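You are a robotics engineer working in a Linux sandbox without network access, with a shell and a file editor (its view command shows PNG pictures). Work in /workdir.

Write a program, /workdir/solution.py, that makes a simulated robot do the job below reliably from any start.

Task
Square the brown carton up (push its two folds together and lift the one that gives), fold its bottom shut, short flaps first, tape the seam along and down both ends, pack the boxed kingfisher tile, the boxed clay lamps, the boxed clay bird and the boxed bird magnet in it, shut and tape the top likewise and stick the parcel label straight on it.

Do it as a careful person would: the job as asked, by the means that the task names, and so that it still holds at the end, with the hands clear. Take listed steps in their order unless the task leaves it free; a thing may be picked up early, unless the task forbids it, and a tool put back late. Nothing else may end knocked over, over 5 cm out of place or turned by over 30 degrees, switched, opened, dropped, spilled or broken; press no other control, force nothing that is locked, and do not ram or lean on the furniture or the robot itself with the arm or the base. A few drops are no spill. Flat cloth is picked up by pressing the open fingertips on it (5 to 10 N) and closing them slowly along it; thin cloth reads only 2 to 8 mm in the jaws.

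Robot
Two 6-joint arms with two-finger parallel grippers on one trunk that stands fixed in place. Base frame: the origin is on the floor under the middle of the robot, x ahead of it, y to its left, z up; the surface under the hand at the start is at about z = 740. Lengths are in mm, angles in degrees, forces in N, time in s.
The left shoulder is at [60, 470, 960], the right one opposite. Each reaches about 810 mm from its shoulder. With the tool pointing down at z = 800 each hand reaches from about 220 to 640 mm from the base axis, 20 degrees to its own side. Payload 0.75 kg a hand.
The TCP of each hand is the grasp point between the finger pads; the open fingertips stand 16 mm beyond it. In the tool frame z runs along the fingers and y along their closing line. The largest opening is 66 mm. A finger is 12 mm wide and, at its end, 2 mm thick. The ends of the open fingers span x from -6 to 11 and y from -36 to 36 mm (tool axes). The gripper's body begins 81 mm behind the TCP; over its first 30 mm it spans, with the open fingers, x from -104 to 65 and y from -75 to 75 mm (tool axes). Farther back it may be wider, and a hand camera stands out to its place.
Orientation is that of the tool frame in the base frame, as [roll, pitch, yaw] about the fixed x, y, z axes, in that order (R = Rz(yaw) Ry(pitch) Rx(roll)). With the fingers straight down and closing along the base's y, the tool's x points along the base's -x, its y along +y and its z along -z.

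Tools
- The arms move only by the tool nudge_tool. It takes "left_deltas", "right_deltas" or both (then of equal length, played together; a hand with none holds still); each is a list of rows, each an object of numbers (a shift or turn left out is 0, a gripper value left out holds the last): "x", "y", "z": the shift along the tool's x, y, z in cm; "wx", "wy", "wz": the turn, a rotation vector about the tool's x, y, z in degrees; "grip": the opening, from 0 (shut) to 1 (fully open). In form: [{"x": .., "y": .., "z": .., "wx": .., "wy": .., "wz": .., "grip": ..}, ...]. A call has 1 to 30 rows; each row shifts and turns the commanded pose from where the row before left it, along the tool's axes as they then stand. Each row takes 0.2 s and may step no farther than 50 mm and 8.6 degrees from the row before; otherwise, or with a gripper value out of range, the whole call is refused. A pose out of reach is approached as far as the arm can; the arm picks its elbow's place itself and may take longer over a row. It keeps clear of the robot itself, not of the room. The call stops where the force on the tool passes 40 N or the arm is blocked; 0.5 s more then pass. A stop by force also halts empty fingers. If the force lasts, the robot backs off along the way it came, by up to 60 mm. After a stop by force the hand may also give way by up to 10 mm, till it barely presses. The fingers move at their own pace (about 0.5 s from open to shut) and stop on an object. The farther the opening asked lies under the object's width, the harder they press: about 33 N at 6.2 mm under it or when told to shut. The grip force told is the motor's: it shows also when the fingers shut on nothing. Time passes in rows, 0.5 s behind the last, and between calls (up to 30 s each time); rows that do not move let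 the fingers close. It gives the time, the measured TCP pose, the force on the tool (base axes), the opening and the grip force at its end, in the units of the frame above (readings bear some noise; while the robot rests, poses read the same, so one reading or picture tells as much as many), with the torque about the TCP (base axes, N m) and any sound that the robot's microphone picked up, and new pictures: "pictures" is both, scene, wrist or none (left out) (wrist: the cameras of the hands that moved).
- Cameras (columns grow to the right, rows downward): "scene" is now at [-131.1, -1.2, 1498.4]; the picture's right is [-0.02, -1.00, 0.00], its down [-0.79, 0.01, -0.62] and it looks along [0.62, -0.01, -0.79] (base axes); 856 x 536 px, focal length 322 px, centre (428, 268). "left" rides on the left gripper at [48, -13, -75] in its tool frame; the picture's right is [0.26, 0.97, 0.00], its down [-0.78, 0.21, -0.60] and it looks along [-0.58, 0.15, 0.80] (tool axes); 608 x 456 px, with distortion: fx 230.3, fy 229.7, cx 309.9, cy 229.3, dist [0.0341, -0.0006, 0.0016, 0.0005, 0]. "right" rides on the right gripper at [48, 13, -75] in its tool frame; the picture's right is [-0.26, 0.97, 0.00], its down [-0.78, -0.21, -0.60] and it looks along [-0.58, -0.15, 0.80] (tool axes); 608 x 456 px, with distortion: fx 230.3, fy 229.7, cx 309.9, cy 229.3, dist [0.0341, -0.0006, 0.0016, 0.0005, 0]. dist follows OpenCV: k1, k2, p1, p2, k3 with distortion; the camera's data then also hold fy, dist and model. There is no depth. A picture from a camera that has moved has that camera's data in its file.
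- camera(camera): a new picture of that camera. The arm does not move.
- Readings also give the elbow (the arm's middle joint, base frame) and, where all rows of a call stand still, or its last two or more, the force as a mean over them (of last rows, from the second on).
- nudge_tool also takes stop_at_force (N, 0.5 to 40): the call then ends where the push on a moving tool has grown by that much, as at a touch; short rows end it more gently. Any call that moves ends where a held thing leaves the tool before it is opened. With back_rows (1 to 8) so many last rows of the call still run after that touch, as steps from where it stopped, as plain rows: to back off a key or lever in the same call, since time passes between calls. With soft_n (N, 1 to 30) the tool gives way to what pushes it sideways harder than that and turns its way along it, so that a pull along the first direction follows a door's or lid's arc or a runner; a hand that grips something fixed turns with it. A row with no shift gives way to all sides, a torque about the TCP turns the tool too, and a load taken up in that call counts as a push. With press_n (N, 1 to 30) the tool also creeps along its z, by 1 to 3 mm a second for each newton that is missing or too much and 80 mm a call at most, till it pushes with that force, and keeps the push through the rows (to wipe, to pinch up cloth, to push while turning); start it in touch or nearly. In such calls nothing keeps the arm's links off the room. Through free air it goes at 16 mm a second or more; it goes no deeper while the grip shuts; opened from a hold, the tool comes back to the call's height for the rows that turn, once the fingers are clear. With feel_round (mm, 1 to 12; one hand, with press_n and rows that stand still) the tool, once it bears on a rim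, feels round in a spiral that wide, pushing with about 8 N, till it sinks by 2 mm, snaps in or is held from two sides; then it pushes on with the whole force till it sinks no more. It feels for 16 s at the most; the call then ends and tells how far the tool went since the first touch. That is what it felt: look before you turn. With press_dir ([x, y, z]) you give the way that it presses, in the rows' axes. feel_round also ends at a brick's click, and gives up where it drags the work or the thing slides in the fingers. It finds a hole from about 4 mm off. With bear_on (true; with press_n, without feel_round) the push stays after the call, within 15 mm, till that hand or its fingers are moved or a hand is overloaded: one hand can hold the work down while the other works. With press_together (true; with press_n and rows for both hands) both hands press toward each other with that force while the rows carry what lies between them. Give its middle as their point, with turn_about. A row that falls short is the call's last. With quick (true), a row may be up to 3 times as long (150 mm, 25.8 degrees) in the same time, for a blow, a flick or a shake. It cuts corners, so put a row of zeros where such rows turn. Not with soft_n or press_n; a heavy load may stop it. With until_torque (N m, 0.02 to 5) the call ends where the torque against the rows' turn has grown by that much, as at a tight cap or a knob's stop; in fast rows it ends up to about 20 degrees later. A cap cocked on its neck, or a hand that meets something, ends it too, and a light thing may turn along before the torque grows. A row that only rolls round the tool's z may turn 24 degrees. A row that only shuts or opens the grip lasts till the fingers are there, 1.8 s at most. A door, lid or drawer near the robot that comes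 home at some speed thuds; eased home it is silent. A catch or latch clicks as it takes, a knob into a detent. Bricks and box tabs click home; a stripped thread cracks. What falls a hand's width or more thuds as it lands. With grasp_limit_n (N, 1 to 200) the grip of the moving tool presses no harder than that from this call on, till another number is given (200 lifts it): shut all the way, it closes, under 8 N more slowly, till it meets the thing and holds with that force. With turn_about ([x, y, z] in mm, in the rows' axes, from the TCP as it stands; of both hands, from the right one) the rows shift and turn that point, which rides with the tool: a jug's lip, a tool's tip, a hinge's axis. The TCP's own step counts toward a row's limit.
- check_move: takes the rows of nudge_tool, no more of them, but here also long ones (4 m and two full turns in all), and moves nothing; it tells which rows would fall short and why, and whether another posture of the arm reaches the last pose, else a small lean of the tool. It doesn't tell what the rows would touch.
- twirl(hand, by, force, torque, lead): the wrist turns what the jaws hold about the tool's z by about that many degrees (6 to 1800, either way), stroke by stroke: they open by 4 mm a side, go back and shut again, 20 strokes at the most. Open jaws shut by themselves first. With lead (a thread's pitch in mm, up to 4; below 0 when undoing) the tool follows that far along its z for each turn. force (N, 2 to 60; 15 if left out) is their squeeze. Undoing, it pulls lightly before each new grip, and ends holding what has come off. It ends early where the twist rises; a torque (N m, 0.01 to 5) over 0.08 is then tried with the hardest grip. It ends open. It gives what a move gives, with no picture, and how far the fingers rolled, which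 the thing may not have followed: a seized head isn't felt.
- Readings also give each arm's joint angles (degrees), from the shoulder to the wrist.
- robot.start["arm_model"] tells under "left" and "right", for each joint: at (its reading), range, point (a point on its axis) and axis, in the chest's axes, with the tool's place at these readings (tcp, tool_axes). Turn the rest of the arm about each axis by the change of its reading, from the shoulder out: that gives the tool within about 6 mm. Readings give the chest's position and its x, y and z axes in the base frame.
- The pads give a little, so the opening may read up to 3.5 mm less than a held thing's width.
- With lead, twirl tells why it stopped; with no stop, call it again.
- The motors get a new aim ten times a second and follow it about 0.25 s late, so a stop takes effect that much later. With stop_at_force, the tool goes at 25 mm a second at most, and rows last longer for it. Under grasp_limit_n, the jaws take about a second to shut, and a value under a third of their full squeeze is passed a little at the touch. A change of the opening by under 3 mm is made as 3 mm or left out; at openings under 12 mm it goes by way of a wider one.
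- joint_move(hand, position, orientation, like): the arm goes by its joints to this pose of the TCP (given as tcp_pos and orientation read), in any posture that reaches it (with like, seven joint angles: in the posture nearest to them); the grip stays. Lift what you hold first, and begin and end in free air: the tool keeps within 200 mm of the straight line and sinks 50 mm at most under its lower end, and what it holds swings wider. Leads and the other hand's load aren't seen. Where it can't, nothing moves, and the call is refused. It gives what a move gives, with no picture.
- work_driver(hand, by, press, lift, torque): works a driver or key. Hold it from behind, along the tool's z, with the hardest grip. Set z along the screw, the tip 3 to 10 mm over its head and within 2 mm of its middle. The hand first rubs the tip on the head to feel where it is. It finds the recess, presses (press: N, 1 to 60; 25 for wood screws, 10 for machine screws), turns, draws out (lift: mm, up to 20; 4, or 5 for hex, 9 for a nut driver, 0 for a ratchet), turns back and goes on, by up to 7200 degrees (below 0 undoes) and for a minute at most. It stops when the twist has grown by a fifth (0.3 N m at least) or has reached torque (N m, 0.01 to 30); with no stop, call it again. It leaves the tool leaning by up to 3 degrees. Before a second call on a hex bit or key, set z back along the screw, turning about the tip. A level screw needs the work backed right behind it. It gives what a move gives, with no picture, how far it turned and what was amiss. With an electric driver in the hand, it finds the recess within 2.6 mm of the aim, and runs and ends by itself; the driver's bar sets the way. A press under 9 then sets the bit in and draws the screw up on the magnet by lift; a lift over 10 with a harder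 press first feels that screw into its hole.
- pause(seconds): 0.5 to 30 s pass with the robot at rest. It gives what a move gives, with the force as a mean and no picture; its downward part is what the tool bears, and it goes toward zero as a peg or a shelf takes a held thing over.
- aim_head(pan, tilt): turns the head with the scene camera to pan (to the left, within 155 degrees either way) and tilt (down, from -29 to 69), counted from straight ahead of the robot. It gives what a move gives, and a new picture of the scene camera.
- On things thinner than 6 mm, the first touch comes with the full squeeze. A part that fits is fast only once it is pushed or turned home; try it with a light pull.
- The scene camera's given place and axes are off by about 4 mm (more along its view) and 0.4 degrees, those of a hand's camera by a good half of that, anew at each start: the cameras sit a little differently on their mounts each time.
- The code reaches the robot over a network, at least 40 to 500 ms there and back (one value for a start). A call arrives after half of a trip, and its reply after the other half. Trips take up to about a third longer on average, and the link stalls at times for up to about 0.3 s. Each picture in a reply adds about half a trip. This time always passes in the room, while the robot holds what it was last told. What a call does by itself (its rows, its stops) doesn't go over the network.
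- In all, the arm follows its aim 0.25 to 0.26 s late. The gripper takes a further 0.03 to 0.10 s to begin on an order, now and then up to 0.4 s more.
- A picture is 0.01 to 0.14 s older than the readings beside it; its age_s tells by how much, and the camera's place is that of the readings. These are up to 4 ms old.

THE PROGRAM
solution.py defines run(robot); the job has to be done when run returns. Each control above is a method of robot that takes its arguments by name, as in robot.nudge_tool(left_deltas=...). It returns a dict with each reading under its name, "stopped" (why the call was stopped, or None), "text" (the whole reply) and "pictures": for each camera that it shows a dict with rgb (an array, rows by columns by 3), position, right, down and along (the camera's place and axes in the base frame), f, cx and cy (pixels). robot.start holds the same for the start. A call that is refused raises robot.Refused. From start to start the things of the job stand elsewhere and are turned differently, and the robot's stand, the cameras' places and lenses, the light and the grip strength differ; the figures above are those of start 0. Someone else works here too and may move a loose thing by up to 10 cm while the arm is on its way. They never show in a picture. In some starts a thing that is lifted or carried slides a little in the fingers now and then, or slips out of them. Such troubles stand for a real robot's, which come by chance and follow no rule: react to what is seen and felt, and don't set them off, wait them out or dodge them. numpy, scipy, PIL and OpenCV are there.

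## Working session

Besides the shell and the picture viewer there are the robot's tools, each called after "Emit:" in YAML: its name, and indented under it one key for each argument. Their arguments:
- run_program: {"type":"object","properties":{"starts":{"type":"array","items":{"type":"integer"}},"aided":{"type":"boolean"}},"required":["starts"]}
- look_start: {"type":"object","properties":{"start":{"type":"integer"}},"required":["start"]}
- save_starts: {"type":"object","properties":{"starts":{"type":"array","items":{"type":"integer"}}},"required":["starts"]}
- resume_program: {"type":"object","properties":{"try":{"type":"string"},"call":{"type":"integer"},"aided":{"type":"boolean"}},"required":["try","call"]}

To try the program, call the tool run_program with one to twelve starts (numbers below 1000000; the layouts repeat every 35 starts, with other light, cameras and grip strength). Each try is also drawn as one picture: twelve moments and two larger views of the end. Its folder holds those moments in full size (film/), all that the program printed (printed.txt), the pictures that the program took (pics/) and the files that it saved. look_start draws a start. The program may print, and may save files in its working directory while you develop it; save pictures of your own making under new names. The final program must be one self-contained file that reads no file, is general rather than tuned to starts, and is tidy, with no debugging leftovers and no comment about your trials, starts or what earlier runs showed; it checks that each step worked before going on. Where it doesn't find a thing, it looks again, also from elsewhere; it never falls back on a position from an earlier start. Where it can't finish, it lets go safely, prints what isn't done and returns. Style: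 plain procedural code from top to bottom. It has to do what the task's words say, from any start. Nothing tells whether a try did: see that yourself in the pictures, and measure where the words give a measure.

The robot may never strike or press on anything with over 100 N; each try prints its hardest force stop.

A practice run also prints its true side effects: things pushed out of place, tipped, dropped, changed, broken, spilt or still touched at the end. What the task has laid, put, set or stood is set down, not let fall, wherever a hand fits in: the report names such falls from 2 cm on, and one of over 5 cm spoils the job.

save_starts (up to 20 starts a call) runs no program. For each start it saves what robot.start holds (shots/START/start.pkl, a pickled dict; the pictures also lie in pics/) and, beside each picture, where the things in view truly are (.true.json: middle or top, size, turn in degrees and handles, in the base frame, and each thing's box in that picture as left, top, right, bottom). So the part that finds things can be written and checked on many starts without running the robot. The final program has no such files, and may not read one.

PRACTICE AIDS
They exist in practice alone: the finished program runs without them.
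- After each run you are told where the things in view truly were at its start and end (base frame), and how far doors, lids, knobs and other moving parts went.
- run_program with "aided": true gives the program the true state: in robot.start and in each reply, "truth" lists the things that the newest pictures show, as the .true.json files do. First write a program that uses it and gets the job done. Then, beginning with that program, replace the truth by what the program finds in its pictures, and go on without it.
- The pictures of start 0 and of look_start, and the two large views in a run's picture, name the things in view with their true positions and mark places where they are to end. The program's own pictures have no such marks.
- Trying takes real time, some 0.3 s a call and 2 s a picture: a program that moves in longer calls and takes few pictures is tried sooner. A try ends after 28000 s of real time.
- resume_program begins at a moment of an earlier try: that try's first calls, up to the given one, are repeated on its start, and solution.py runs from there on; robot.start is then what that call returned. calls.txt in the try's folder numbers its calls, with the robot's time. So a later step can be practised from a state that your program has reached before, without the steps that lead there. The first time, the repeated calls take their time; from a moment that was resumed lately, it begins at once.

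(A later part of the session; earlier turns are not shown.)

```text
421 MISHAP a move was stopped: stopped in row 9 (left hand): the held thing left the tool; the commanded pose is now the measured one [('within_reach', 292), ('take_good', 681)]
pack3:460 foldT:485 tapeT:609 label:648 check:654

start 87: the program ran to its end; ended at 1712 s after 974 calls; force stops 0; side effects: none; picture: runs/074_start87/film.png
truly, at the start (base frame, mm): brown carton middle [426.0, 57.0, 742.0], turned -91.0 degrees; boxed kingfisher tile middle [428.0, 245.0, 765.0], turned -53.0 degrees; brown carton inside top [381.0, 58.0, 818.0], turned -91.0 degrees; boxed clay lamps middle [544.0, 327.0, 767.0], turned -86.0 degrees; boxed clay bird middle [350.0, 355.0, 770.0], turned 32.0 degrees; boxed bird magnet middle [504.0, 445.0, 763.0], turned 142.0 degrees; parcel label middle [425.0, -424.0, 827.0], turned -89.0 degrees; brown carton back bottom flap middle [334.0, -90.0, 751.0], turned to 0.0 degrees (shut 90.0, open 0.0); brown carton back wall middle [422.0, -93.0, 751.0], turned to 178.0 degrees (shut 90.0, open 0.0); brown carton front bottom flap middle [337.0, 59.0, 742.0], turned to 0.0 degrees (shut 90.0, open 0.0); order ware board middle [424.0, 327.0, 746.0], turned -91.0 degrees; brown carton left bottom flap middle [342.0, 89.0, 748.0], turned to 0.0 degrees (shut 90.0, open 0.0); brown carton back top flap middle [511.0, -95.0, 751.0], turned to 0.0 degrees (shut 90.0, open 0.0); brown carton left wall middle [427.0, 87.0, 748.0], turned to 2.0 degrees (shut 90.0, open 0.0); brown carton front top flap middle [515.0, 55.0, 742.0], turned to 0.0 degrees (shut 90.0, open 0.0); brown carton left top flap middle [511.0, 86.0, 748.0], turned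 to 0.0 degrees (shut 90.0, open 0.0)
truly, at the end (base frame, mm): brown carton middle [433.0, 17.0, 792.0], turned -90.0 degrees; parcel label middle [425.0, -424.0, 827.0], turned -89.0 degrees; blue tape gun middle [425.0, -290.0, 781.0], turned 1.0 degrees; label feeder middle [451.0, -424.0, 789.0], turned -89.0 degrees; order ware board middle [424.0, 327.0, 746.0], turned -91.0 degrees; packing ware board middle [419.0, -358.0, 746.0], turned -89.0 degrees; brown carton left top flap middle [357.0, 86.0, 839.0], turned to 90.0 degrees (shut 90.0, open 0.0); brown carton left wall middle [357.0, 125.0, 792.0], turned to 90.2 degrees (shut 90.0, open 0.0); brown carton right top flap middle [356.0, -51.0, 839.0], turned to 90.0 degrees (shut 90.0, open 0.0); brown carton right wall middle [355.0, -89.0, 792.0], turned to 90.2 degrees (shut 90.0, open 0.0); yellow kingfisher t-shirt middle [723.0, 399.0, 772.0], its own corners (two of the hem, then the upper outer ends) [[644.0, 395.0, 741.0], [716.0, 403.0, 741.0], [772.0, 301.0, 741.0], [668.0, 476.0, 741.0]], the middle of its top edge [807.0, 377.0, 745.0], 20% lying open; brown carton front top flap middle [395.0, 17.0, 843.0], turned to 90.3 degrees (shut 90.0, open 0.0); brown carton back top flap middle [318.0, 18.0, 843.0], turned to 90.2 degrees (shut 90.0, open 0.0); carton leaflet middle [736.0, -16.0, 873.0], turned -81.0 degrees
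truly, parts that move: brown carton back bottom flap turns from 90 (shut) to 0 (open) degrees: 0 at the start, -1.5 to 90.3 on the way, 90 at the end; brown carton back wall turns from 90 (shut) to 0 (open) degrees: 178 at the start, 45 to 178 on the way, 89.8 at the end; brown carton front bottom flap turns from 90 (shut) to 0 (open) degrees: 0 at the start, -2.1 to 90.3 on the way, 90 at the end; brown carton left bottom flap turns from 90 (shut) to 0 (open) degrees: 0 at the start, 0 to 143.5 on the way, 89.7 at the end; brown carton back top flap turns from 90 (shut) to 0 (open) degrees: 0 at the start, -101.3 to 90.4 on the way, 90.2 at the end; brown carton left wall turns from 90 (shut) to 0 (open) degrees: 2 at the start, 2 to 135 on the way, 90.2 at the end; brown carton front top flap turns from 90 (shut) to 0 (open) degrees: 0 at the start, -103.5 to 90.4 on the way, 90.3 at the end; brown carton left top flap turns from 90 (shut) to 0 (open) degrees: 0 at the start, -78.9 to 147.3 on the way, 90 at the end
survey:28 stand:112 foldB:137 tapeB:249 roll:276 splay:315 pack0:341 pack1:369 pack2:396 pack3:424 foldT:449 
574 MISHAP the tape does not cover the seam and both ends [('tape_seam', 613)]

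706 MISHAP the tape does not cover the seam and both ends [('tape_seam', 613)]

840 MISHAP the tape does not cover the seam and both ends [('tape_seam', 613)]

973 MISHAP the tape does not cover the seam and both ends [('tape_seam', 613)]
FAILED in tapeT call 973 Failed('the tape does not cover the seam and both ends') [('steps', 7), ('attempt', 64), ('<lambda>', 92), ('tape_seam', 613)]
974 LOOK s bT=90.2 fT=90.3 lT=90 lW=90.2 rT=90 rW=90.2 C [433  17 792] yaw -90 tilt 90

start 89: the program ran to its end; ended at 410 s after 183 calls; force stops 0; side effects: none; picture: runs/074_start89/film.png
truly, at the start (base frame, mm): brown carton middle [405.0, 3.0, 742.0], turned -104.0 degrees; boxed kingfisher tile middle [335.0, 334.0, 765.0], turned 48.0 degrees; brown carton inside top [362.0, 14.0, 818.0], turned -104.0 degrees; boxed clay lamps middle [564.0, 193.0, 767.0], turned 32.0 degrees; boxed clay bird middle [414.0, 434.0, 768.0], turned 75.0 degrees; boxed bird magnet middle [508.0, 304.0, 763.0], turned -88.0 degrees; parcel label middle [405.0, -483.0, 827.0], turned -102.0 degrees; brown carton back wall middle [368.0, -142.0, 751.0], turned to 178.0 degrees (shut 90.0, open 0.0); brown carton back bottom flap middle [282.0, -120.0, 751.0], turned to 0.0 degrees (shut 90.0, open 0.0); brown carton back top flap middle [454.0, -164.0, 751.0], turned to 0.0 degrees (shut 90.0, open 0.0); brown carton front bottom flap middle [319.0, 25.0, 742.0], turned to 0.0 degrees (shut 90.0, open 0.0); brown carton left wall middle [413.0, 32.0, 748.0], turned to 2.0 degrees (shut 90.0, open 0.0); brown carton left bottom flap middle [330.0, 54.0, 748.0], turned to 0.0 degrees (shut 90.0, open 0.0); brown carton front top flap middle [491.0, -19.0,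 742.0], turned to 0.0 degrees (shut 90.0, open 0.0); brown carton left top flap middle [495.0, 11.0, 748.0], turned to 0.0 degrees (shut 90.0, open 0.0); order ware board middle [439.0, 288.0, 746.0], turned -93.0 degrees
truly, at the end (base frame, mm): brown carton middle [271.0, 49.0, 866.0], turned -93.0 degrees; boxed kingfisher tile middle [335.0, 334.0, 765.0], turned 48.0 degrees; brown carton inside top [348.0, 44.0, 911.0], turned -93.0 degrees; boxed clay lamps middle [564.0, 193.0, 767.0], turned 32.0 degrees; boxed clay bird middle [414.0, 434.0, 768.0], turned 75.0 degrees; boxed bird magnet middle [508.0, 304.0, 763.0], turned -88.0 degrees; parcel label middle [405.0, -483.0, 827.0], turned -102.0 degrees; brown carton right bottom flap middle [338.0, -80.0, 951.0], turned to 1.3 degrees (shut 90.0, open 0.0); brown carton left bottom flap middle [351.0, 132.0, 951.0], turned to 0.8 degrees (shut 90.0, open 0.0); brown carton right wall middle [338.0, -80.0, 866.0], turned to 75.7 degrees (shut 90.0, open 0.0); brown carton left wall middle [351.0, 133.0, 866.0], turned to 75.7 degrees (shut 90.0, open 0.0); brown carton back bottom flap middle [418.0, 4.0, 955.0], turned to 0.2 degrees (shut 90.0, open 0.0); brown carton front bottom flap middle [271.0, 49.0, 955.0], turned to 0.3 degrees (shut 90.0, open 0.0); blue tape gun middle [427.0, -352.0, 781.0], turned -12.0 degrees; brown carton right top flap middle [338.0, -80.0, 782.0], turned to 0.7 degrees (shut 90.0, open 0.0); brown carton back wall middle [418.0, 4.0, 866.0], turned to 104.3 degrees (shut 90.0, open 0.0)
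truly, parts that move: brown carton back wall turns from 90 (shut) to 0 (open) degrees: 178 at the start, 45 to 178 on the way, 104.3 at the end; brown carton back bottom flap turns from 90 (shut) to 0 (open) degrees: 0 at the start, -2.1 to 0.2 on the way, 0.2 at the end; brown carton back top flap turns from 90 (shut) to 0 (open) degrees: 0 at the start, 0 to 1.3 on the way, 1.3 at the end; brown carton front bottom flap turns from 90 (shut) to 0 (open) degrees: 0 at the start, 0 to 0.3 on the way, 0.3 at the end; brown carton left wall turns from 90 (shut) to 0 (open) degrees: 2 at the start, 2 to 135 on the way, 75.7 at the end; brown carton left bottom flap turns from 90 (shut) to 0 (open) degrees: 0 at the start, -0.2 to 5.2 on the way, 0.8 at the end; brown carton front top flap turns from 90 (shut) to 0 (open) degrees: 0 at the start, 0 to 1.1 on the way, 0.4 at the end; brown carton left top flap turns from 90 (shut) to 0 (open) degrees: 0 at the start, 0 to 0.8 on the way, 0.7 at the end
survey:28 
87 MISHAP the carton does not stand [('stand_carton', 227)]
stand:95 
142 MISHAP a thing was not found [('within_reach', 294), ('shift_carton', 409)]

166 MISHAP a thing was not found [('begin_both', 23), ('close_in', 9)]

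174 MISHAP the short flaps would not stay folded [('fold_flaps', 304)]

182 MISHAP the short flaps would not stay folded [('fold_flaps', 304)]
FAILED in foldB call 182 Failed('the short flaps would not stay folded') [('steps', 7), ('attempt', 64), ('fold_flaps', 304)]
183 LOOK s bW=104.3 lB=0.8 lW=75.7 rB=1.3 rT=0.7 rW=75.7 C [271  49 866] yaw -93 tilt 90

start 91: the program ran to its end; ended at 1077 s after 613 calls; force stops 0; side effects: none; picture: runs/074_start91/film.png
truly, at the start (base frame, mm): brown carton middle [483.0, 43.0, 742.0], turned -93.0 degrees; boxed kingfisher tile middle [618.0, 317.0, 765.0], turned -116.0 degrees; brown carton inside top [439.0, 45.0, 818.0], turned -93.0 degrees; boxed clay lamps middle [507.0, 236.0, 767.0], turned -136.0 degrees; boxed clay bird middle [371.0, 388.0, 770.0], turned 18.0 degrees; boxed bird magnet middle [467.0, 391.0, 763.0], turned -22.0 degrees; parcel label middle [467.0, -425.0, 827.0], turned -98.0 degrees; brown carton back bottom flap middle [388.0, -102.0, 751.0], turned to 0.0 degrees (shut 90.0, open 0.0); brown carton front bottom flap middle [395.0, 47.0, 742.0], turned to 0.0 degrees (shut 90.0, open 0.0); brown carton left bottom flap middle [400.0, 77.0, 748.0], turned to 0.0 degrees (shut 90.0, open 0.0); brown carton back wall middle [476.0, -107.0, 751.0], turned to 178.0 degrees (shut 90.0, open 0.0); order ware board middle [482.0, 336.0, 746.0], turned -86.0 degrees; brown carton left wall middle [485.0, 73.0, 748.0], turned to 2.0 degrees (shut 90.0, open 0.0); brown carton back top flap middle [565.0, -111.0, 751.0], turned to 0.0 degrees (shut 90.0, open 0.0); brown carton front top flap middle [572.0, 39.0, 742.0], turned to 0.0 degrees (shut 90.0, open 0.0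); brown carton left top flap middle [570.0, 69.0, 748.0], turned to 0.0 degrees (shut 90.0, open 0.0)
truly, at the end (base frame, mm): brown carton middle [440.0, 14.0, 792.0], turned -91.0 degrees; parcel label middle [332.0, 18.0, 845.0], turned -2.0 degrees; brown carton right top flap middle [362.0, -53.0, 839.0], turned to 90.0 degrees (shut 90.0, open 0.0); brown carton left top flap middle [365.0, 84.0, 839.0], turned to 90.0 degrees (shut 90.0, open 0.0); brown carton right wall middle [361.0, -91.0, 792.0], turned to 89.7 degrees (shut 90.0, open 0.0); blue tape gun middle [480.0, -295.0, 781.0], turned -8.0 degrees; brown carton left wall middle [365.0, 122.0, 792.0], turned to 89.7 degrees (shut 90.0, open 0.0); order ware board middle [482.0, 336.0, 746.0], turned -86.0 degrees; label feeder middle [495.0, -429.0, 789.0], turned -98.0 degrees; packing ware board middle [473.0, -359.0, 746.0], turned -98.0 degrees; brown carton back top flap middle [324.0, 16.0, 843.0], turned to 90.3 degrees (shut 90.0, open 0.0); brown carton front top flap middle [402.0, 15.0, 843.0], turned to 90.3 degrees (shut 90.0, open 0.0); brown carton back wall middle [286.0, 17.0, 792.0], turned to 90.3 degrees (shut 90.0, open 0.0)
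truly, parts that move: brown carton back bottom flap turns from 90 (shut) to 0 (open) degrees: 0 at the start, -1.6 to 90.3 on the way, 90.1 at the end; brown carton front bottom flap turns from 90 (shut) to 0 (open) degrees: 0 at the start, 0 to 90.3 on the way, 90 at the end; brown carton left bottom flap turns from 90 (shut) to 0 (open) degrees: 0 at the start, -1.8 to 145.4 on the way, 89.8 at the end; brown carton back wall turns from 90 (shut) to 0 (open) degrees: 178 at the start, 45 to 178 on the way, 90.3 at the end; brown carton left wall turns from 90 (shut) to 0 (open) degrees: 2 at the start, 2 to 135 on the way, 89.7 at the end; brown carton back top flap turns from 90 (shut) to 0 (open) degrees: 0 at the start, -102.6 to 90.3 on the way, 90.3 at the end; brown carton front top flap turns from 90 (shut) to 0 (open) degrees: 0 at the start, -100.7 to 90.3 on the way, 90.3 at the end; brown carton left top flap turns from 90 (shut) to 0 (open) degrees: 0 at the start, -79 to 147.6 on the way, 90 at the end
survey:28 stand:85 foldB:110 tapeB:241 roll:268 splay:320 pack0:344 pack1:371 pack2:397 pack3:423 foldT:448 tapeT:568 label:607 check:613

start 94: the program ran to its end; ended at 1428 s after 817 calls; force stops 0; side effects: none; picture: runs/074_start94/film.png
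truly, at the start (base frame, mm): brown carton middle [399.0, 105.0, 742.0], turned -90.0 degrees; boxed kingfisher tile middle [487.0, 459.0, 765.0], turned -128.0 degrees; brown carton inside top [355.0, 105.0, 818.0], turned -90.0 degrees; boxed clay lamps middle [404.0, 279.0, 767.0], turned -29.0 degrees; boxed clay bird middle [311.0, 377.0, 770.0], turned 122.0 degrees; boxed bird magnet middle [291.0, 459.0, 763.0], turned -167.0 degrees; parcel label middle [422.0, -358.0, 827.0], turned -90.0 degrees; brown carton back bottom flap middle [311.0, -45.0, 751.0], turned to 0.0 degrees (shut 90.0, open 0.0); brown carton front bottom flap middle [310.0, 105.0, 742.0], turned to 0.0 degrees (shut 90.0, open 0.0); brown carton left bottom flap middle [314.0, 135.0, 748.0], turned to 0.0 degrees (shut 90.0, open 0.0); brown carton back wall middle [399.0, -45.0, 751.0], turned to 178.0 degrees (shut 90.0, open 0.0); brown carton left wall middle [399.0, 135.0, 748.0], turned to 2.0 degrees (shut 90.0, open 0.0); order ware board middle [426.0, 387.0, 746.0], turned -92.0 degrees; brown carton back top flap middle [488.0, -45.0, 751.0], turned to 0.0 degrees (shut 90.0, open 0.0); brown carton front top flap middle [488.0, 105.0, 742.0], turned to 0.0 degrees (shut 90.0, open 0.0); brown carton left top flap middle [484.0, 135.0, 748.0], turned to 0.0 degrees (shut 90.0, open 0.0)
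truly, at the end (base frame, mm): brown carton middle [277.0, 97.0, 866.0], turned -89.0 degrees; boxed kingfisher tile middle [487.0, 459.0, 765.0], turned -128.0 degrees; brown carton inside top [354.0, 98.0, 911.0], turned -89.0 degrees; boxed clay lamps middle [401.0, 280.0, 767.0], turned -28.0 degrees; boxed clay bird middle [311.0, 377.0, 770.0], turned 122.0 degrees; boxed bird magnet middle [291.0, 459.0, 763.0], turned -167.0 degrees; parcel label middle [422.0, -359.0, 827.0], turned -90.0 degrees; blue tape gun middle [410.0, -229.0, 781.0], turned -2.0 degrees; label feeder middle [448.0, -359.0, 789.0], turned -90.0 degrees; brown carton right wall middle [355.0, -10.0, 866.0], turned to 89.2 degrees (shut 90.0, open 0.0); brown carton left wall middle [353.0, 204.0, 866.0], turned to 89.2 degrees (shut 90.0, open 0.0); order ware board middle [426.0, 387.0, 746.0], turned -92.0 degrees; brown carton right bottom flap middle [355.0, 28.0, 913.0], turned to 90.0 degrees (shut 90.0, open 0.0); brown carton left bottom flap middle [353.0, 165.0, 913.0], turned to 90.0 degrees (shut 90.0, open 0.0); packing ware board middle [417.0, -293.0, 746.0], turned -90.0 degrees; brown carton back bottom flap middle [392.0, 96.0, 917.0], turned to 90.3 degrees (shut 90.0, open 0.0)
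truly, parts that move: brown carton back bottom flap turns from 90 (shut) to 0 (open) degrees: 0 at the start, -1.3 to 90.3 on the way, 90.3 at the end; brown carton front bottom flap turns from 90 (shut) to 0 (open) degrees: 0 at the start, 0 to 90.3 on the way, 90.2 at the end; brown carton left bottom flap turns from 90 (shut) to 0 (open) degrees: 0 at the start, -0.4 to 145.3 on the way, 90 at the end; brown carton back wall turns from 90 (shut) to 0 (open) degrees: 178 at the start, 45 to 178 on the way, 90.8 at the end; brown carton left wall turns from 90 (shut) to 0 (open) degrees: 2 at the start, 2 to 135 on the way, 89.2 at the end; brown carton back top flap turns from 90 (shut) to 0 (open) degrees: 0 at the start, 0 to 2 on the way, 1.6 at the end; brown carton front top flap turns from 90 (shut) to 0 (open) degrees: 0 at the start, -1.4 to 8.9 on the way, 0.8 at the end; brown carton left top flap turns from 90 (shut) to 0 (open) degrees: 0 at the start, -0.9 to 0 on the way, -0.8 at the end
survey:28 
78 MISHAP a fingertip slipped over its fold [('open_carton', 142)]

161 MISHAP a fingertip slipped over its fold [('open_carton', 142)]
stand:284 foldB:309 
427 MISHAP the tape does not cover the seam and both ends [('tape_seam', 613)]

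552 MISHAP the tape does not cover the seam and both ends [('tape_seam', 613)]

691 MISHAP the tape does not cover the seam and both ends [('tape_seam', 613)]

816 MISHAP the tape does not cover the seam and both ends [('tape_seam', 613)]
FAILED in tapeB call 816 Failed('the tape does not cover the seam and both ends') [('steps', 7), ('attempt', 64), ('<lambda>', 90), ('tape_seam', 613)]
817 LOOK s bB=90.3 lB=90 lW=89.2 rB=90 rW=89.2 C [277  97 866] yaw -89 tilt 90

start 96: the program ran to its end; ended at 1150 s after 631 calls; force stops 0; side effects: none; picture: runs/074_start96/film.png
truly, at the start (base frame, mm): brown carton middle [468.0, 175.0, 742.0], turned -78.0 degrees; boxed kingfisher tile middle [349.0, 509.0, 765.0], turned -8.0 degrees; brown carton inside top [425.0, 166.0, 818.0], turned -78.0 degrees; boxed clay lamps middle [574.0, 376.0, 767.0], turned -5.0 degrees; boxed clay bird middle [437.0, 447.0, 770.0], turned 166.0 degrees; boxed bird magnet middle [343.0, 385.0, 763.0], turned 41.0 degrees; parcel label middle [465.0, -308.0, 827.0], turned -91.0 degrees; brown carton back bottom flap middle [412.0, 11.0, 751.0], turned to 0.0 degrees (shut 90.0, open 0.0); brown carton front bottom flap middle [381.0, 157.0, 742.0], turned to 0.0 degrees (shut 90.0, open 0.0); brown carton left bottom flap middle [379.0, 188.0, 748.0], turned to 0.0 degrees (shut 90.0, open 0.0); brown carton back wall middle [499.0, 28.0, 751.0], turned to 178.0 degrees (shut 90.0, open 0.0); blue tape gun middle [460.0, -175.0, 781.0], turned -1.0 degrees; order ware board middle [481.0, 451.0, 746.0], turned -93.0 degrees; brown carton left wall middle [462.0, 205.0, 748.0], turned to 2.0 degrees (shut 90.0, open 0.0); brown carton back top flap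 middle [586.0, 46.0, 751.0], turned to 0.0 degrees (shut 90.0, open 0.0); packing ware board middle [461.0, -242.0, 746.0], turned -91.0 degrees
truly, at the end (base frame, mm): brown carton middle [296.0, 168.0, 866.0], turned -90.0 degrees; boxed kingfisher tile middle [349.0, 509.0, 765.0], turned -8.0 degrees; brown carton inside top [372.0, 168.0, 911.0], turned -90.0 degrees; boxed clay lamps middle [574.0, 376.0, 767.0], turned -5.0 degrees; boxed clay bird middle [437.0, 447.0, 770.0], turned 166.0 degrees; boxed bird magnet middle [343.0, 385.0, 763.0], turned 41.0 degrees; parcel label middle [465.0, -308.0, 827.0], turned -91.0 degrees; blue tape gun middle [470.0, -166.0, 781.0], turned 0.0 degrees; label feeder middle [491.0, -308.0, 789.0], turned -91.0 degrees; brown carton left wall middle [373.0, 273.0, 866.0], turned to 88.9 degrees (shut 90.0, open 0.0); order ware board middle [481.0, 451.0, 746.0], turned -93.0 degrees; brown carton right wall middle [372.0, 59.0, 866.0], turned to 88.9 degrees (shut 90.0, open 0.0); brown carton left bottom flap middle [372.0, 235.0, 913.0], turned to 90.3 degrees (shut 90.0, open 0.0); brown carton right bottom flap middle [373.0, 98.0, 913.0], turned to 90.0 degrees (shut 90.0, open 0.0); packing ware board middle [461.0, -242.0, 746.0], turned -91.0 degrees; brown carton back bottom flap middle [411.0, 165.0, 917.0], turned to 90.3 degrees (shut 90.0, open 0.0)
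truly, parts that move: brown carton back bottom flap turns from 90 (shut) to 0 (open) degrees: 0 at the start, -4.1 to 90.4 on the way, 90.3 at the end; brown carton front bottom flap turns from 90 (shut) to 0 (open) degrees: 0 at the start, 0 to 90.4 on the way, 90.3 at the end; brown carton left bottom flap turns from 90 (shut) to 0 (open) degrees: 0 at the start, -0.7 to 150.2 on the way, 90.3 at the end; brown carton back wall turns from 90 (shut) to 0 (open) degrees: 178 at the start, 45 to 178 on the way, 91.1 at the end; brown carton left wall turns from 90 (shut) to 0 (open) degrees: 2 at the start, 2 to 135 on the way, 88.9 at the end; brown carton back top flap turns from 90 (shut) to 0 (open) degrees: 0 at the start, -2 to 0.8 on the way, -1.1 at the end; brown carton left top flap turns from 90 (shut) to 0 (open) degrees: 0 at the start, 0 to 0 on the way, -0 at the end; brown carton front top flap turns from 90 (shut) to 0 (open) degrees: 0 at the start, -0.8 to 11.8 on the way, 1.5 at the end
survey:28 stand:96 foldB:121 
238 MISHAP the tape does not cover the seam and both ends [('tape_seam', 613)]

363 MISHAP the tape does not cover the seam and both ends [('tape_seam', 613)]

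487 MISHAP the tape does not cover the seam and both ends [('tape_seam', 613)]

630 MISHAP the tape does not cover the seam and both ends [('tape_seam', 613)]
FAILED in tapeB call 630 Failed('the tape does not cover the seam and both ends') [('steps', 7), ('attempt', 64), ('<lambda>', 90), ('tape_seam', 613)]
631 LOOK s bB=90.3 lB=90.3 lW=88.9 rB=90 rW=88.9 C [296 168 866] yaw -90 tilt 90
```

```bash
cd /workdir; wc -l src/*.py; cat src/a_core.py
```

```text
   486 src/a_core.py
   168 src/b_camera.py
   120 src/c_scene.py
   133 src/d1_match.py
   351 src/d2_find.py
   793 src/e_steps.py
   106 src/f_run.py
  2157 total
"""Square up a flat carton, tape its bottom, pack four boxed goods, tape its top and label it.

Lengths are in mm, angles in degrees, forces in N. A pose is (position, rotation matrix).
"""
import itertools
from types import SimpleNamespace

import cv2
import numpy as np
import scipy.sparse as sparse
from scipy.optimize import least_squares, minimize
from scipy.sparse.csgraph import connected_components
from scipy.spatial.transform import Rotation

X, Y, Z = np.eye(3)
HANDS = ("left", "right")
TABLE = 740.0
TIP = np.array([0, 0, 16.0])  # between the fingertips, tool axes
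NOW = SimpleNamespace()       # the robot, its newest readings and what is known of the scene
ARM = {}                      # per hand: calibration, aim and command


class Failed(Exception):
    """A step did not work."""


class OutOfReach(Failed):
    """An arm cannot follow a route."""


# ---------------------------------------------------------------- geometry

def unit(v):
    v = np.asarray(v, float)
    return v / np.linalg.norm(v)


def cross(a, b):
    return np.array([a[1] * b[2] - a[2] * b[1], a[2] * b[0] - a[0] * b[2], a[0] * b[1] - a[1] * b[0]])


def sin(a):
    return np.sin(np.radians(a))


def cos(a):
    return np.cos(np.radians(a))


def wrap(a, period=360):
    return (a + period / 2) % period - period / 2


def azimuth(v):
    return np.degrees(np.arctan2(v[1], v[0]))


def rot_y(a):
    c, s = cos(a), sin(a)
    return np.array([[c, 0, s], [0, 1, 0], [-s, 0, c]])


def rot_z(a):
    c, s = cos(a), sin(a)
    return np.array([[c, -s, 0], [s, c, 0], [0, 0, 1]])


def turn(vector):
    return Rotation.from_rotvec(vector, degrees=True).as_matrix()


def turn_of(matrix):
    return Rotation.from_matrix(matrix).as_rotvec(degrees=True)


def tool(along, x=None, y=None):
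    """The tool's rotation with its fingers along a direction and its x or y near another."""
    z = unit(along)
    y = cross(z, x) if y is None else np.asarray(y, float)
    y = unit(y - z * (y @ z))
    return np.column_stack([cross(y, z), y, z])


def leaning(toward, tilt, roll=0):
    """The tool's rotation with its fingers down and its body leaning by `tilt` toward a level direction."""
    return tool(-toward * sin(tilt) - Z * cos(tilt), x=toward * cos(tilt) - Z * sin(tilt)) @ rot_z(roll)


def at(point, rotation, own=TIP):
    """The pose that brings the tool's point `own` to `point`."""
    return np.asarray(point, float) - rotation @ own, rotation


# ---------------------------------------------------------------- the arms

SHOULDER = {"left": np.array([60.0, 470, 960]), "right": np.array([60.0, -470, 960])}
MIRROR = {"left": -1, "right": 1}
UPPER_ARM, ELBOW_SET, FOREARM, WRIST_TO_TCP = 305.85, 11.23, 300.0, 199.7
JOINT_LOW = np.array([-175, -104, 18, -175, -105, -175.0])
JOINT_HIGH = np.array([175, 70, 178, 175, 126, 175.0])
FRICTION = np.array([0.12, 0.5, 0.1, 0.13, 0.12, 0.15])  # lag of each joint, degrees
FRICTION_PER_LOAD = 0.075                                # further lag per N m
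SAG = np.array([0, 0.17, 0.09, 0.5, 0.25, 0])            # degrees per N m of the arm's weight
GIVE = np.array([0.35, 0.235, 0.155, 0.85, 0.45, 1.5])   # degrees per N m of outer load
PLATFORM = (175.0, 833.0)                                # its front edge and its top
BODY = np.array([[-5, y, -95, 30] for y in (-55, 0, 55)]  # balls that cover the hand: x, y, z, radius
                + [[-88, 0, -122, 32], [52, 0, -87, 24], [0, 0, -150, 40], [0, 0, -200, 45]], float)


def links(hand, q):
    """TCP pose, elbow, wrist centre and joint axes for joint angles q."""
    s = MIRROR[hand]
    base = rot_z(s * q[0])
    elbow = SHOULDER[hand] + base @ rot_y(q[1] + ELBOW_SET)[:, 2] * UPPER_ARM
    fore = base @ rot_y(q[1] + q[2])
    wrist = elbow + fore[:, 2] * FOREARM
    rolled = fore @ rot_z(s * q[3])
    rotation = rolled @ rot_y(q[4]) @ rot_z(s * q[5])
    axes = np.array([s * Z, base[:, 1], base[:, 1], s * fore[:, 2], rolled[:, 1], s * rotation[:, 2]])
    return wrist + rotation[:, 2] * WRIST_TO_TCP, rotation, elbow, wrist, axes


def forward(hand, q):
    return links(hand, q)[:2]


def inverse(hand, pose):
    """Both wrist postures that reach the pose; none if it is too far."""
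    s = MIRROR[hand]
    w = pose[0] - pose[1][:, 2] * WRIST_TO_TCP - SHOULDER[hand]
    c = (w @ w - UPPER_ARM ** 2 - FOREARM ** 2) / (2 * UPPER_ARM * FOREARM)
    if abs(c) > 1:
        return []
    bend = np.degrees(np.arccos(c))
    lean = np.degrees(np.arctan2(np.hypot(w[0], w[1]), w[2]) - np.arctan2(FOREARM * sin(bend), UPPER_ARM + FOREARM * c))
    m = (rot_z(azimuth(w)) @ rot_y(lean + bend)).T @ pose[1]
    q4, q5, q6 = azimuth(m[:, 2]), np.degrees(np.arccos(np.clip(m[2, 2], -1, 1))), azimuth([-m[2, 0], m[2, 1]])
    arm = [s * azimuth(w), lean - ELBOW_SET, bend + ELBOW_SET]
    return [np.array(arm + [s * q4, q5, s * q6]), np.array(arm + [s * wrap(q4 + 180), -q5, s * wrap(q6 + 180)])]


def nearest(hand, pose, near):
    options = [near + wrap(q - near) for q in inverse(hand, pose)]
    return min(options, key=lambda q: np.abs(q - near).sum(), default=None)


def margin(q):
    return -99 if q is None else np.minimum(q - JOINT_LOW, JOINT_HIGH - q).min()


def headroom(hand, q):
    """How far the gripper's body, its cameras and the wrist stay clear of the robot's platform."""
    p, rotation = forward(hand, q)
    points = p + BODY[:, :3] @ rotation.T
    ahead, above = points[:, 0] - PLATFORM[0], points[:, 2] - PLATFORM[1]
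    return (np.hypot(np.maximum(ahead, 0), np.maximum(above, 0)) + np.minimum(np.maximum(ahead, above), 0) - BODY[:, 3]).min()


def command_for(hand, q, way, push):
    """The pose to ask for so that the soft joints come to q while the tool exerts `push`."""
    arm = ARM[hand]
    p, rotation, elbow, wrist, axes = links(hand, q)
    pivots = np.array([SHOULDER[hand], SHOULDER[hand], elbow, wrist, wrist, wrist])

    def torque(point, force):
        return (np.cross(point - pivots, force) * axes).sum(1) / 1000

    weight = (torque((SHOULDER[hand] + elbow) / 2, -7.85 * Z) * (np.arange(6) < 2)
              + torque((elbow + wrist) / 2, -7.85 * Z) * (np.arange(6) < 3)
              + torque(wrist + 90 * rotation[:, 2], -8.8 * Z))
    outer = torque(p + rotation @ arm.load_at, -arm.load * Z) + torque(p + rotation @ arm.push_at, -push)
    lag = way * (FRICTION + FRICTION_PER_LOAD * np.abs(weight + outer))
    return q - arm.offset + lag - SAG * weight - GIVE * outer + arm.trim


def call(name, **arguments):
    try:
        reply = getattr(NOW.robot, name)(**arguments)
    except NOW.robot.Refused as refusal:
        raise Failed("the robot refused a move: " + str(refusal)) from None
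    NOW.read = {key: value for key, value in NOW.read.items() if "mean" not in key}
    NOW.read.update({key: value for key, value in reply.items() if key != "pictures"})
    return reply


def joints_read(hand):
    return np.delete(np.array(NOW.read[hand + "_joint angles"], float), 2)


def pose_read(hand):
    rotation = Rotation.from_euler("xyz", NOW.read[hand + "_orientation"], degrees=True).as_matrix()
    return np.array(NOW.read[hand + "_tcp_pos"], float), rotation


def joints(hand):
    """The true joint angles, refined by the finer pose reading."""
    rough = joints_read(hand)
    fine = nearest(hand, pose_read(hand), rough)
    if fine is None or np.abs(fine - rough).max() > 0.5:
        fine = rough
    return fine + ARM[hand].offset


def where(hand, own=None):
    """The true pose of the tool, or the true place of one of its points."""
    p, rotation = forward(hand, joints(hand))
    return (p, rotation) if own is None else p + rotation @ own


def aim(hand):
    return forward(hand, ARM[hand].q)


def shifted(hand, by):
    p, rotation = aim(hand)
    return p + by, rotation


def force(hand):
    return np.array(NOW.read.get(hand + "_mean force") or NOW.read[hand + "_contact_force"], float)


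def opening(hand):
    return NOW.read[hand + "_grip_width"]


def rebase(hand):
    """Take the place where the hand is as its aim and command, as the robot does after a stop."""
    arm = ARM[hand]
    arm.q, arm.command = joints(hand), pose_read(hand)
    arm.way, arm.trim, arm.push, arm.adrift = np.zeros(6), np.zeros(6), np.zeros(3), True


def play(paths, grip=None, push=None, rest=2, **options):
    """Run the hands along equally long lists of joint angles. True unless the robot stopped them."""
    commands = {}
    for hand, path in paths.items():
        arm = ARM[hand]
        before, after = arm.push, np.asarray((push or {}).get(hand, arm.push), float)
        commands[hand] = [arm.command]
        for k, q in enumerate(path):
            step = q - arm.q
            arm.way = np.clip(arm.way + step / 0.1, -1, 1)
            arm.trim = arm.trim * np.exp(-np.abs(step) / 12)
            arm.q, arm.push = q, before + (after - before) * (k + 1) / len(path)
            commands[hand].append(forward(hand, command_for(hand, q, arm.way, arm.push)))
        arm.command = commands[hand][-1]
    rows = {hand: [] for hand in paths}
    for k in range(len(commands[hand]) - 1):
        steps = {h: (c[k][1].T @ (c[k + 1][0] - c[k][0]), turn_of(c[k][1].T @ c[k + 1][1])) for h, c in commands.items()}
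        parts = 1 + int(max(max(np.linalg.norm(s) / 49, np.linalg.norm(w) / 8.5) for s, w in steps.values()))
        for h, (s, w) in steps.items():
            for i in range(parts):
                values = np.r_[turn(w * i / parts).T @ s / parts / 10, w / parts]
                rows[h].append(dict(zip(("x", "y", "z", "wx", "wy", "wz"), map(float, values))))
    for hand in rows:
        rows[hand] += [{} for _ in range(rest)]
        if grip and hand in grip:
            rows[hand][0]["grip"] = float(np.clip(grip[hand] / 66, 0, 1))
    for first in range(0, len(rows[hand]), 30):
        reply = call("nudge_tool", **{h + "_deltas": r[first:first + 30] for h, r in rows.items()}, **options)
        NOW.stop = reply["stopped"] or ("short" if "out of reach" in reply["text"] else None)
        if NOW.stop:
            for h in paths:
                rebase(h)
            return False
    return True


def trace(routes, speed, spin, starts=None):
    """Joint paths that lead the hands together on straight lines through their poses; None if out of reach."""
    routes = {h: r if isinstance(r, list) else [r] for h, r in routes.items()}
    paths = {h: [starts[h] if starts else ARM[h].q] for h in routes}
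    for k in range(max(map(len, routes.values()))):
        legs = {}
        for h, route in routes.items():
            (p, rotation), goal = forward(h, paths[h][-1]), route[min(k, len(route) - 1)]
            legs[h] = p, rotation, goal[0] - p, turn_of(rotation.T @ goal[1])
        count = max(1, int(np.ceil(5 * max(max(np.linalg.norm(s) / speed, np.linalg.norm(w) / spin) for _, _, s, w in legs.values()) - 0.05)))
        for h, (p, rotation, s, w) in legs.items():
            for share in np.arange(1, count + 1) / count:
                q = nearest(h, (p + s * share, rotation @ turn(w * share)), paths[h][-1])
                if margin(q) < min(0, margin(paths[h][0])):
                    return None
                paths[h].append(q)
    return {h: path[1:] for h, path in paths.items()}


def by_hand(left, right):
    return {hand: value for hand, value in zip(HANDS, (left, right)) if value is not None}


def go(left=None, right=None, speed=150, spin=35, **options):
    """Move along straight lines through a pose or a list of poses for each hand."""
    paths = trace(by_hand(left, right), speed, spin)
    if paths is None:
        raise OutOfReach("a pose is out of reach")
    if not play(paths, **options):
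        raise Failed("a move was stopped: " + NOW.stop)


def both(routes, first, last=None, **options):
    """Move both hands to one pose of their routes, or along a stretch of them."""
    go(*[routes[hand][first] if last is None else routes[hand][first:last] for hand in HANDS], **options)


def posture(hand, pose):
    """The joint angles for a pose, with the forearm rolled least; None if out of reach."""
    return min((q for q in inverse(hand, pose) if margin(q) > 2), key=lambda q: abs(q[3]), default=None)


def hand_clearance(pose, width, points):
    """How clear a gripper, with its fingers, cameras and wrist, stays of points."""
    parts = [([-5, 0, -95.5], [30, 75, 14.5]), ([-85, 0, -122], [25, 22, 23]), ([52, 0, -87], [13, 28, 13]), ([0, 0, -175], [42, 42, 65])]
    for near, far in ((0, 8), (8, 18), (18, 30), (30, 44), (44, 61), (61, 97)):
        back = (near + far) / 2
        thick = min(2 + 0.38 * back, 25)
        parts += [([0, side * (width + thick) / 2, 16 - back], [min(6 + 0.29 * back, 27), thick / 2, (far - near) / 2]) for side in (-1, 1)]
    middles, halves = np.array(parts).transpose(1, 0, 2)
    local = (points - pose[0]) @ pose[1]
    local = local[np.linalg.norm(local + Z * 100, axis=1) < 180]
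    return outside(local[:, None], (middles, np.eye(3), halves)).min(initial=40)


def room(hand, poses, clear_of=np.zeros((0, 3))):
    """What is left to joint limits, a straight wrist, the platform and given points on the way through poses; and the first joint angles."""
    found = [(-99, None)]
    for first in inverse(hand, poses[0]):
        path = trace({hand: list(poses)}, 200, 60, {hand: first})
        if path and min(abs(q[4]) for q in path[hand]) < 14:
            path = trace({hand: list(poses)}, 40, 15, {hand: first})
        if path:
            spare = min(min(margin(q), abs(q[4]), headroom(hand, q), hand_clearance(forward(hand, q), 0, clear_of) + 4) for q in path[hand] + [first])
            found.append((spare - abs(first[3]) / 1000, first))
    return max(found, key=lambda item: item[0])


def roomiest(hand, options, route, enough=22, **more):
    """The first option whose route has room enough, else the best one: its route, first joint angles and the option."""
    best = (3, None, None)
    for option in options:
        spare, first = room(hand, route(option), **more)
        if spare > best[0]:
            best = spare, first, option
        if spare >= enough:
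            break
    if best[1] is None:
        raise OutOfReach("a pose is out of reach")
    return route(best[2]), best[1], best[2]


def glide(goals, **options):
    """Move evenly by the joints to the angles given per hand."""
    count = 1
    for hand, q in goals.items():
        poses = [forward(hand, ARM[hand].q + (q - ARM[hand].q) * share) for share in np.linspace(0, 1, 9)]
        for a, b in zip(poses, poses[1:]):
            count = max(count, 8 * np.linalg.norm(a[0] - b[0]) / 44, np.linalg.norm(turn_of(a[1].T @ b[1])))
        count = max(count, np.abs(q - ARM[hand].q).max() / 11)
    shares = np.linspace(0, 1, int(np.ceil(count)) + 1)[1:]
    done = play({h: [ARM[h].q + (q - ARM[h].q) * share for share in shares] for h, q in goals.items()}, **options)
    if not done and NOW.stop != "short":
        raise Failed("a move was stopped: " + NOW.stop)
    for hand, q in goals.items():
        if not done or np.abs(joints(hand) - q).max() > 12:
            anchor(hand, q)


def swing(left=None, right=None, **options):
    """Move by the joints through free air. Rows cannot pass a straight wrist, so a short joint move does."""
    goals = by_hand(left, right)
    for hand in goals:
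        if ARM[hand].adrift:
            anchor(hand, ARM[hand].q)
    straight = {h: ARM[h].q + (q - ARM[h].q) * ARM[h].q[4] / (ARM[h].q[4] - q[4]) for h, q in goals.items() if ARM[h].q[4] * q[4] < 0}
    if straight:
        bend = {hand: np.eye(6)[4] * 13 * np.sign(goals[hand][4]) for hand in straight}
        glide({h: straight[h] - bend[h] if h in straight else (ARM[h].q + q) / 2 for h, q in goals.items()}, **options)
        for hand in straight:
            anchor(hand, straight[hand] + bend[hand])
    glide(goals, **options)


def balls(hand, q, width):
    """Middles and radii of balls that cover fingers, gripper and forearm."""
    p, rotation, elbow, wrist, _ = links(hand, q)
    fingers = [[0, side * (width / 2 + out), z, radius] for side in (-1, 1) for out, z, radius in ((0, 10, 8), (4, -10, 15), (8, -35, 22), (10, -62, 27))]
    own = np.vstack([fingers, BODY])
    forearm = wrist + np.outer(np.linspace(0.2, 1, 5), elbow - wrist)
    return np.vstack([p + own[:, :3] @ rotation.T, forearm]), np.r_[own[:, 3], [45] * 5]


def outside(points, block):
    """How far points lie outside a block given as (middle, axes, half sizes); below zero within it."""
    over = np.abs((points - block[0]) @ block[1]) - block[2]
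    return np.linalg.norm(np.maximum(over, 0), axis=-1) + np.minimum(over.max(-1), 0)


def clearances(postures, blocks):
    """For joint angles of both arms: how clear each is of each block, and how clear they are of each other."""
    (a, a_size), (b, b_size) = [balls(hand, postures[hand], opening(hand)) for hand in HANDS]
    apart = (np.linalg.norm(a[:, None] - b, axis=2) - a_size[:, None] - b_size).min()
    return np.array([apart - 15] + [(outside(p, block) - size).min() for p, size in ((a, a_size), (b, b_size)) for block in blocks])


def rise(*hands, by=80):
    """Stop pushing and draw hands up and back along their fingers, or raise the arms where that is out of reach."""
    for hand in hands:
        ARM[hand].push = ARM[hand].push * 0
        try:
            go(**{hand: shifted(hand, (Z - aim(hand)[1][:, 2] / 2) * by)}, speed=80)
        except Failed:
            play({hand: list(np.linspace(ARM[hand].q, np.maximum(ARM[hand].q - np.eye(6)[1] * by / 7, JOINT_LOW), 7))})


def travel(left=None, right=None, **options):
    """Move to joint angles by a way that keeps clear of the things on the table, raising the arms as need be."""
    goals, blocks = by_hand(left, right), obstacles()
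    start = {hand: ARM[hand].q for hand in HANDS}
    end = {**start, **goals}
    needed = np.minimum(20, np.minimum(clearances(start, blocks), clearances(end, blocks)) - 2)

    def aside(postures, up, out):
        return {h: np.maximum(q - [out, up, 0, 0, 0, 0], JOINT_LOW + 5) if h in goals else q for h, q in postures.items()}

    best = (-np.inf, None)
    detours = [(0, 0), (12, 0), (0, 14), (12, 14), (25, 0), (25, 25), (40, 15)]
    for first, last in sorted(((a, b) for a in detours for b in detours), key=lambda pair: np.sum(pair)):
        stops = [start] + [aside(start, *first)] * any(first) + [aside(end, *last)] * any(last) + [end]
        spare = min((clearances({h: a[h] + (b[h] - a[h]) * share for h in HANDS}, blocks) - needed).min()
                    for a, b in zip(stops, stops[1:])
                    for share in np.linspace(0, 1, 3 + int(max(np.abs(a[h] - b[h]).max() for h in HANDS) / 7)))
        if spare > best[0] + 1:
            best = spare, stops
        if spare >= 0:
            break
    for stop in best[1][1:]:
        swing(*[stop[h] if h in goals else None for h in HANDS], rest=2 if stop is end else 0, **options)


def miss(hand, own=TIP):
    """How far a point of the tool lies from its aim."""
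    p, rotation = aim(hand)
    return where(hand, own) - p - rotation @ own


def settle(*hands, within=1.0, own=TIP, along=1):
    """In free air, trim the commands till the tools are at their aims, or are so along an axis."""
    for _ in range(3):
        off = [h for h in hands if np.linalg.norm(miss(h, own) * along) > within and np.linalg.norm(force(h)) < 13]
        if not off:
            break
        for hand in off:
            arm = ARM[hand]
            rest = np.clip(arm.q - joints(hand), -1.5, 1.5)
            matters = np.abs(rest) > 0.06
            arm.way = np.where(matters, np.sign(rest), arm.way)
            arm.trim = arm.trim + rest * matters * 0.9
        play({h: [ARM[h].q] for h in off}, rest=1)


def jaws(limit=200, **widths):
    """Open or shut the grippers to so many mm, pressing no harder than the limit."""
    rows = {h + "_deltas": [{"grip": float(np.clip(w / 66, 0, 1))}, {}] for h, w in widths.items()}
    call("nudge_tool", grasp_limit_n=limit, **rows)


def anchor(hand, q):
    """Send the arm to joint angles by an absolute command, so that the command is known exactly."""
    arm = ARM[hand]
    arm.way = np.where(np.abs(q - arm.q) > 0.3, np.sign(q - arm.q), arm.way)
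    arm.q, arm.trim, arm.push, arm.adrift = q, np.zeros(6), np.zeros(3), False
    asked = command_for(hand, q, arm.way, arm.push)
    arm.command = forward(hand, asked)
    angles = Rotation.from_matrix(arm.command[1]).as_euler("xyz", degrees=True)
    reply = call("joint_move", hand=hand, position=arm.command[0].tolist(), orientation=angles.tolist(),
                 like=np.insert(asked, 2, 0).tolist())
    if reply["stopped"]:
        rebase(hand)


def wake(robot):
    NOW.robot, NOW.read = robot, {key: value for key, value in robot.start.items() if key != "pictures"}
    for hand in HANDS:
        ARM[hand] = SimpleNamespace(offset=np.zeros(6), holds=None, load=0.0, load_at=np.zeros(3), push_at=TIP)
        rebase(hand)
```

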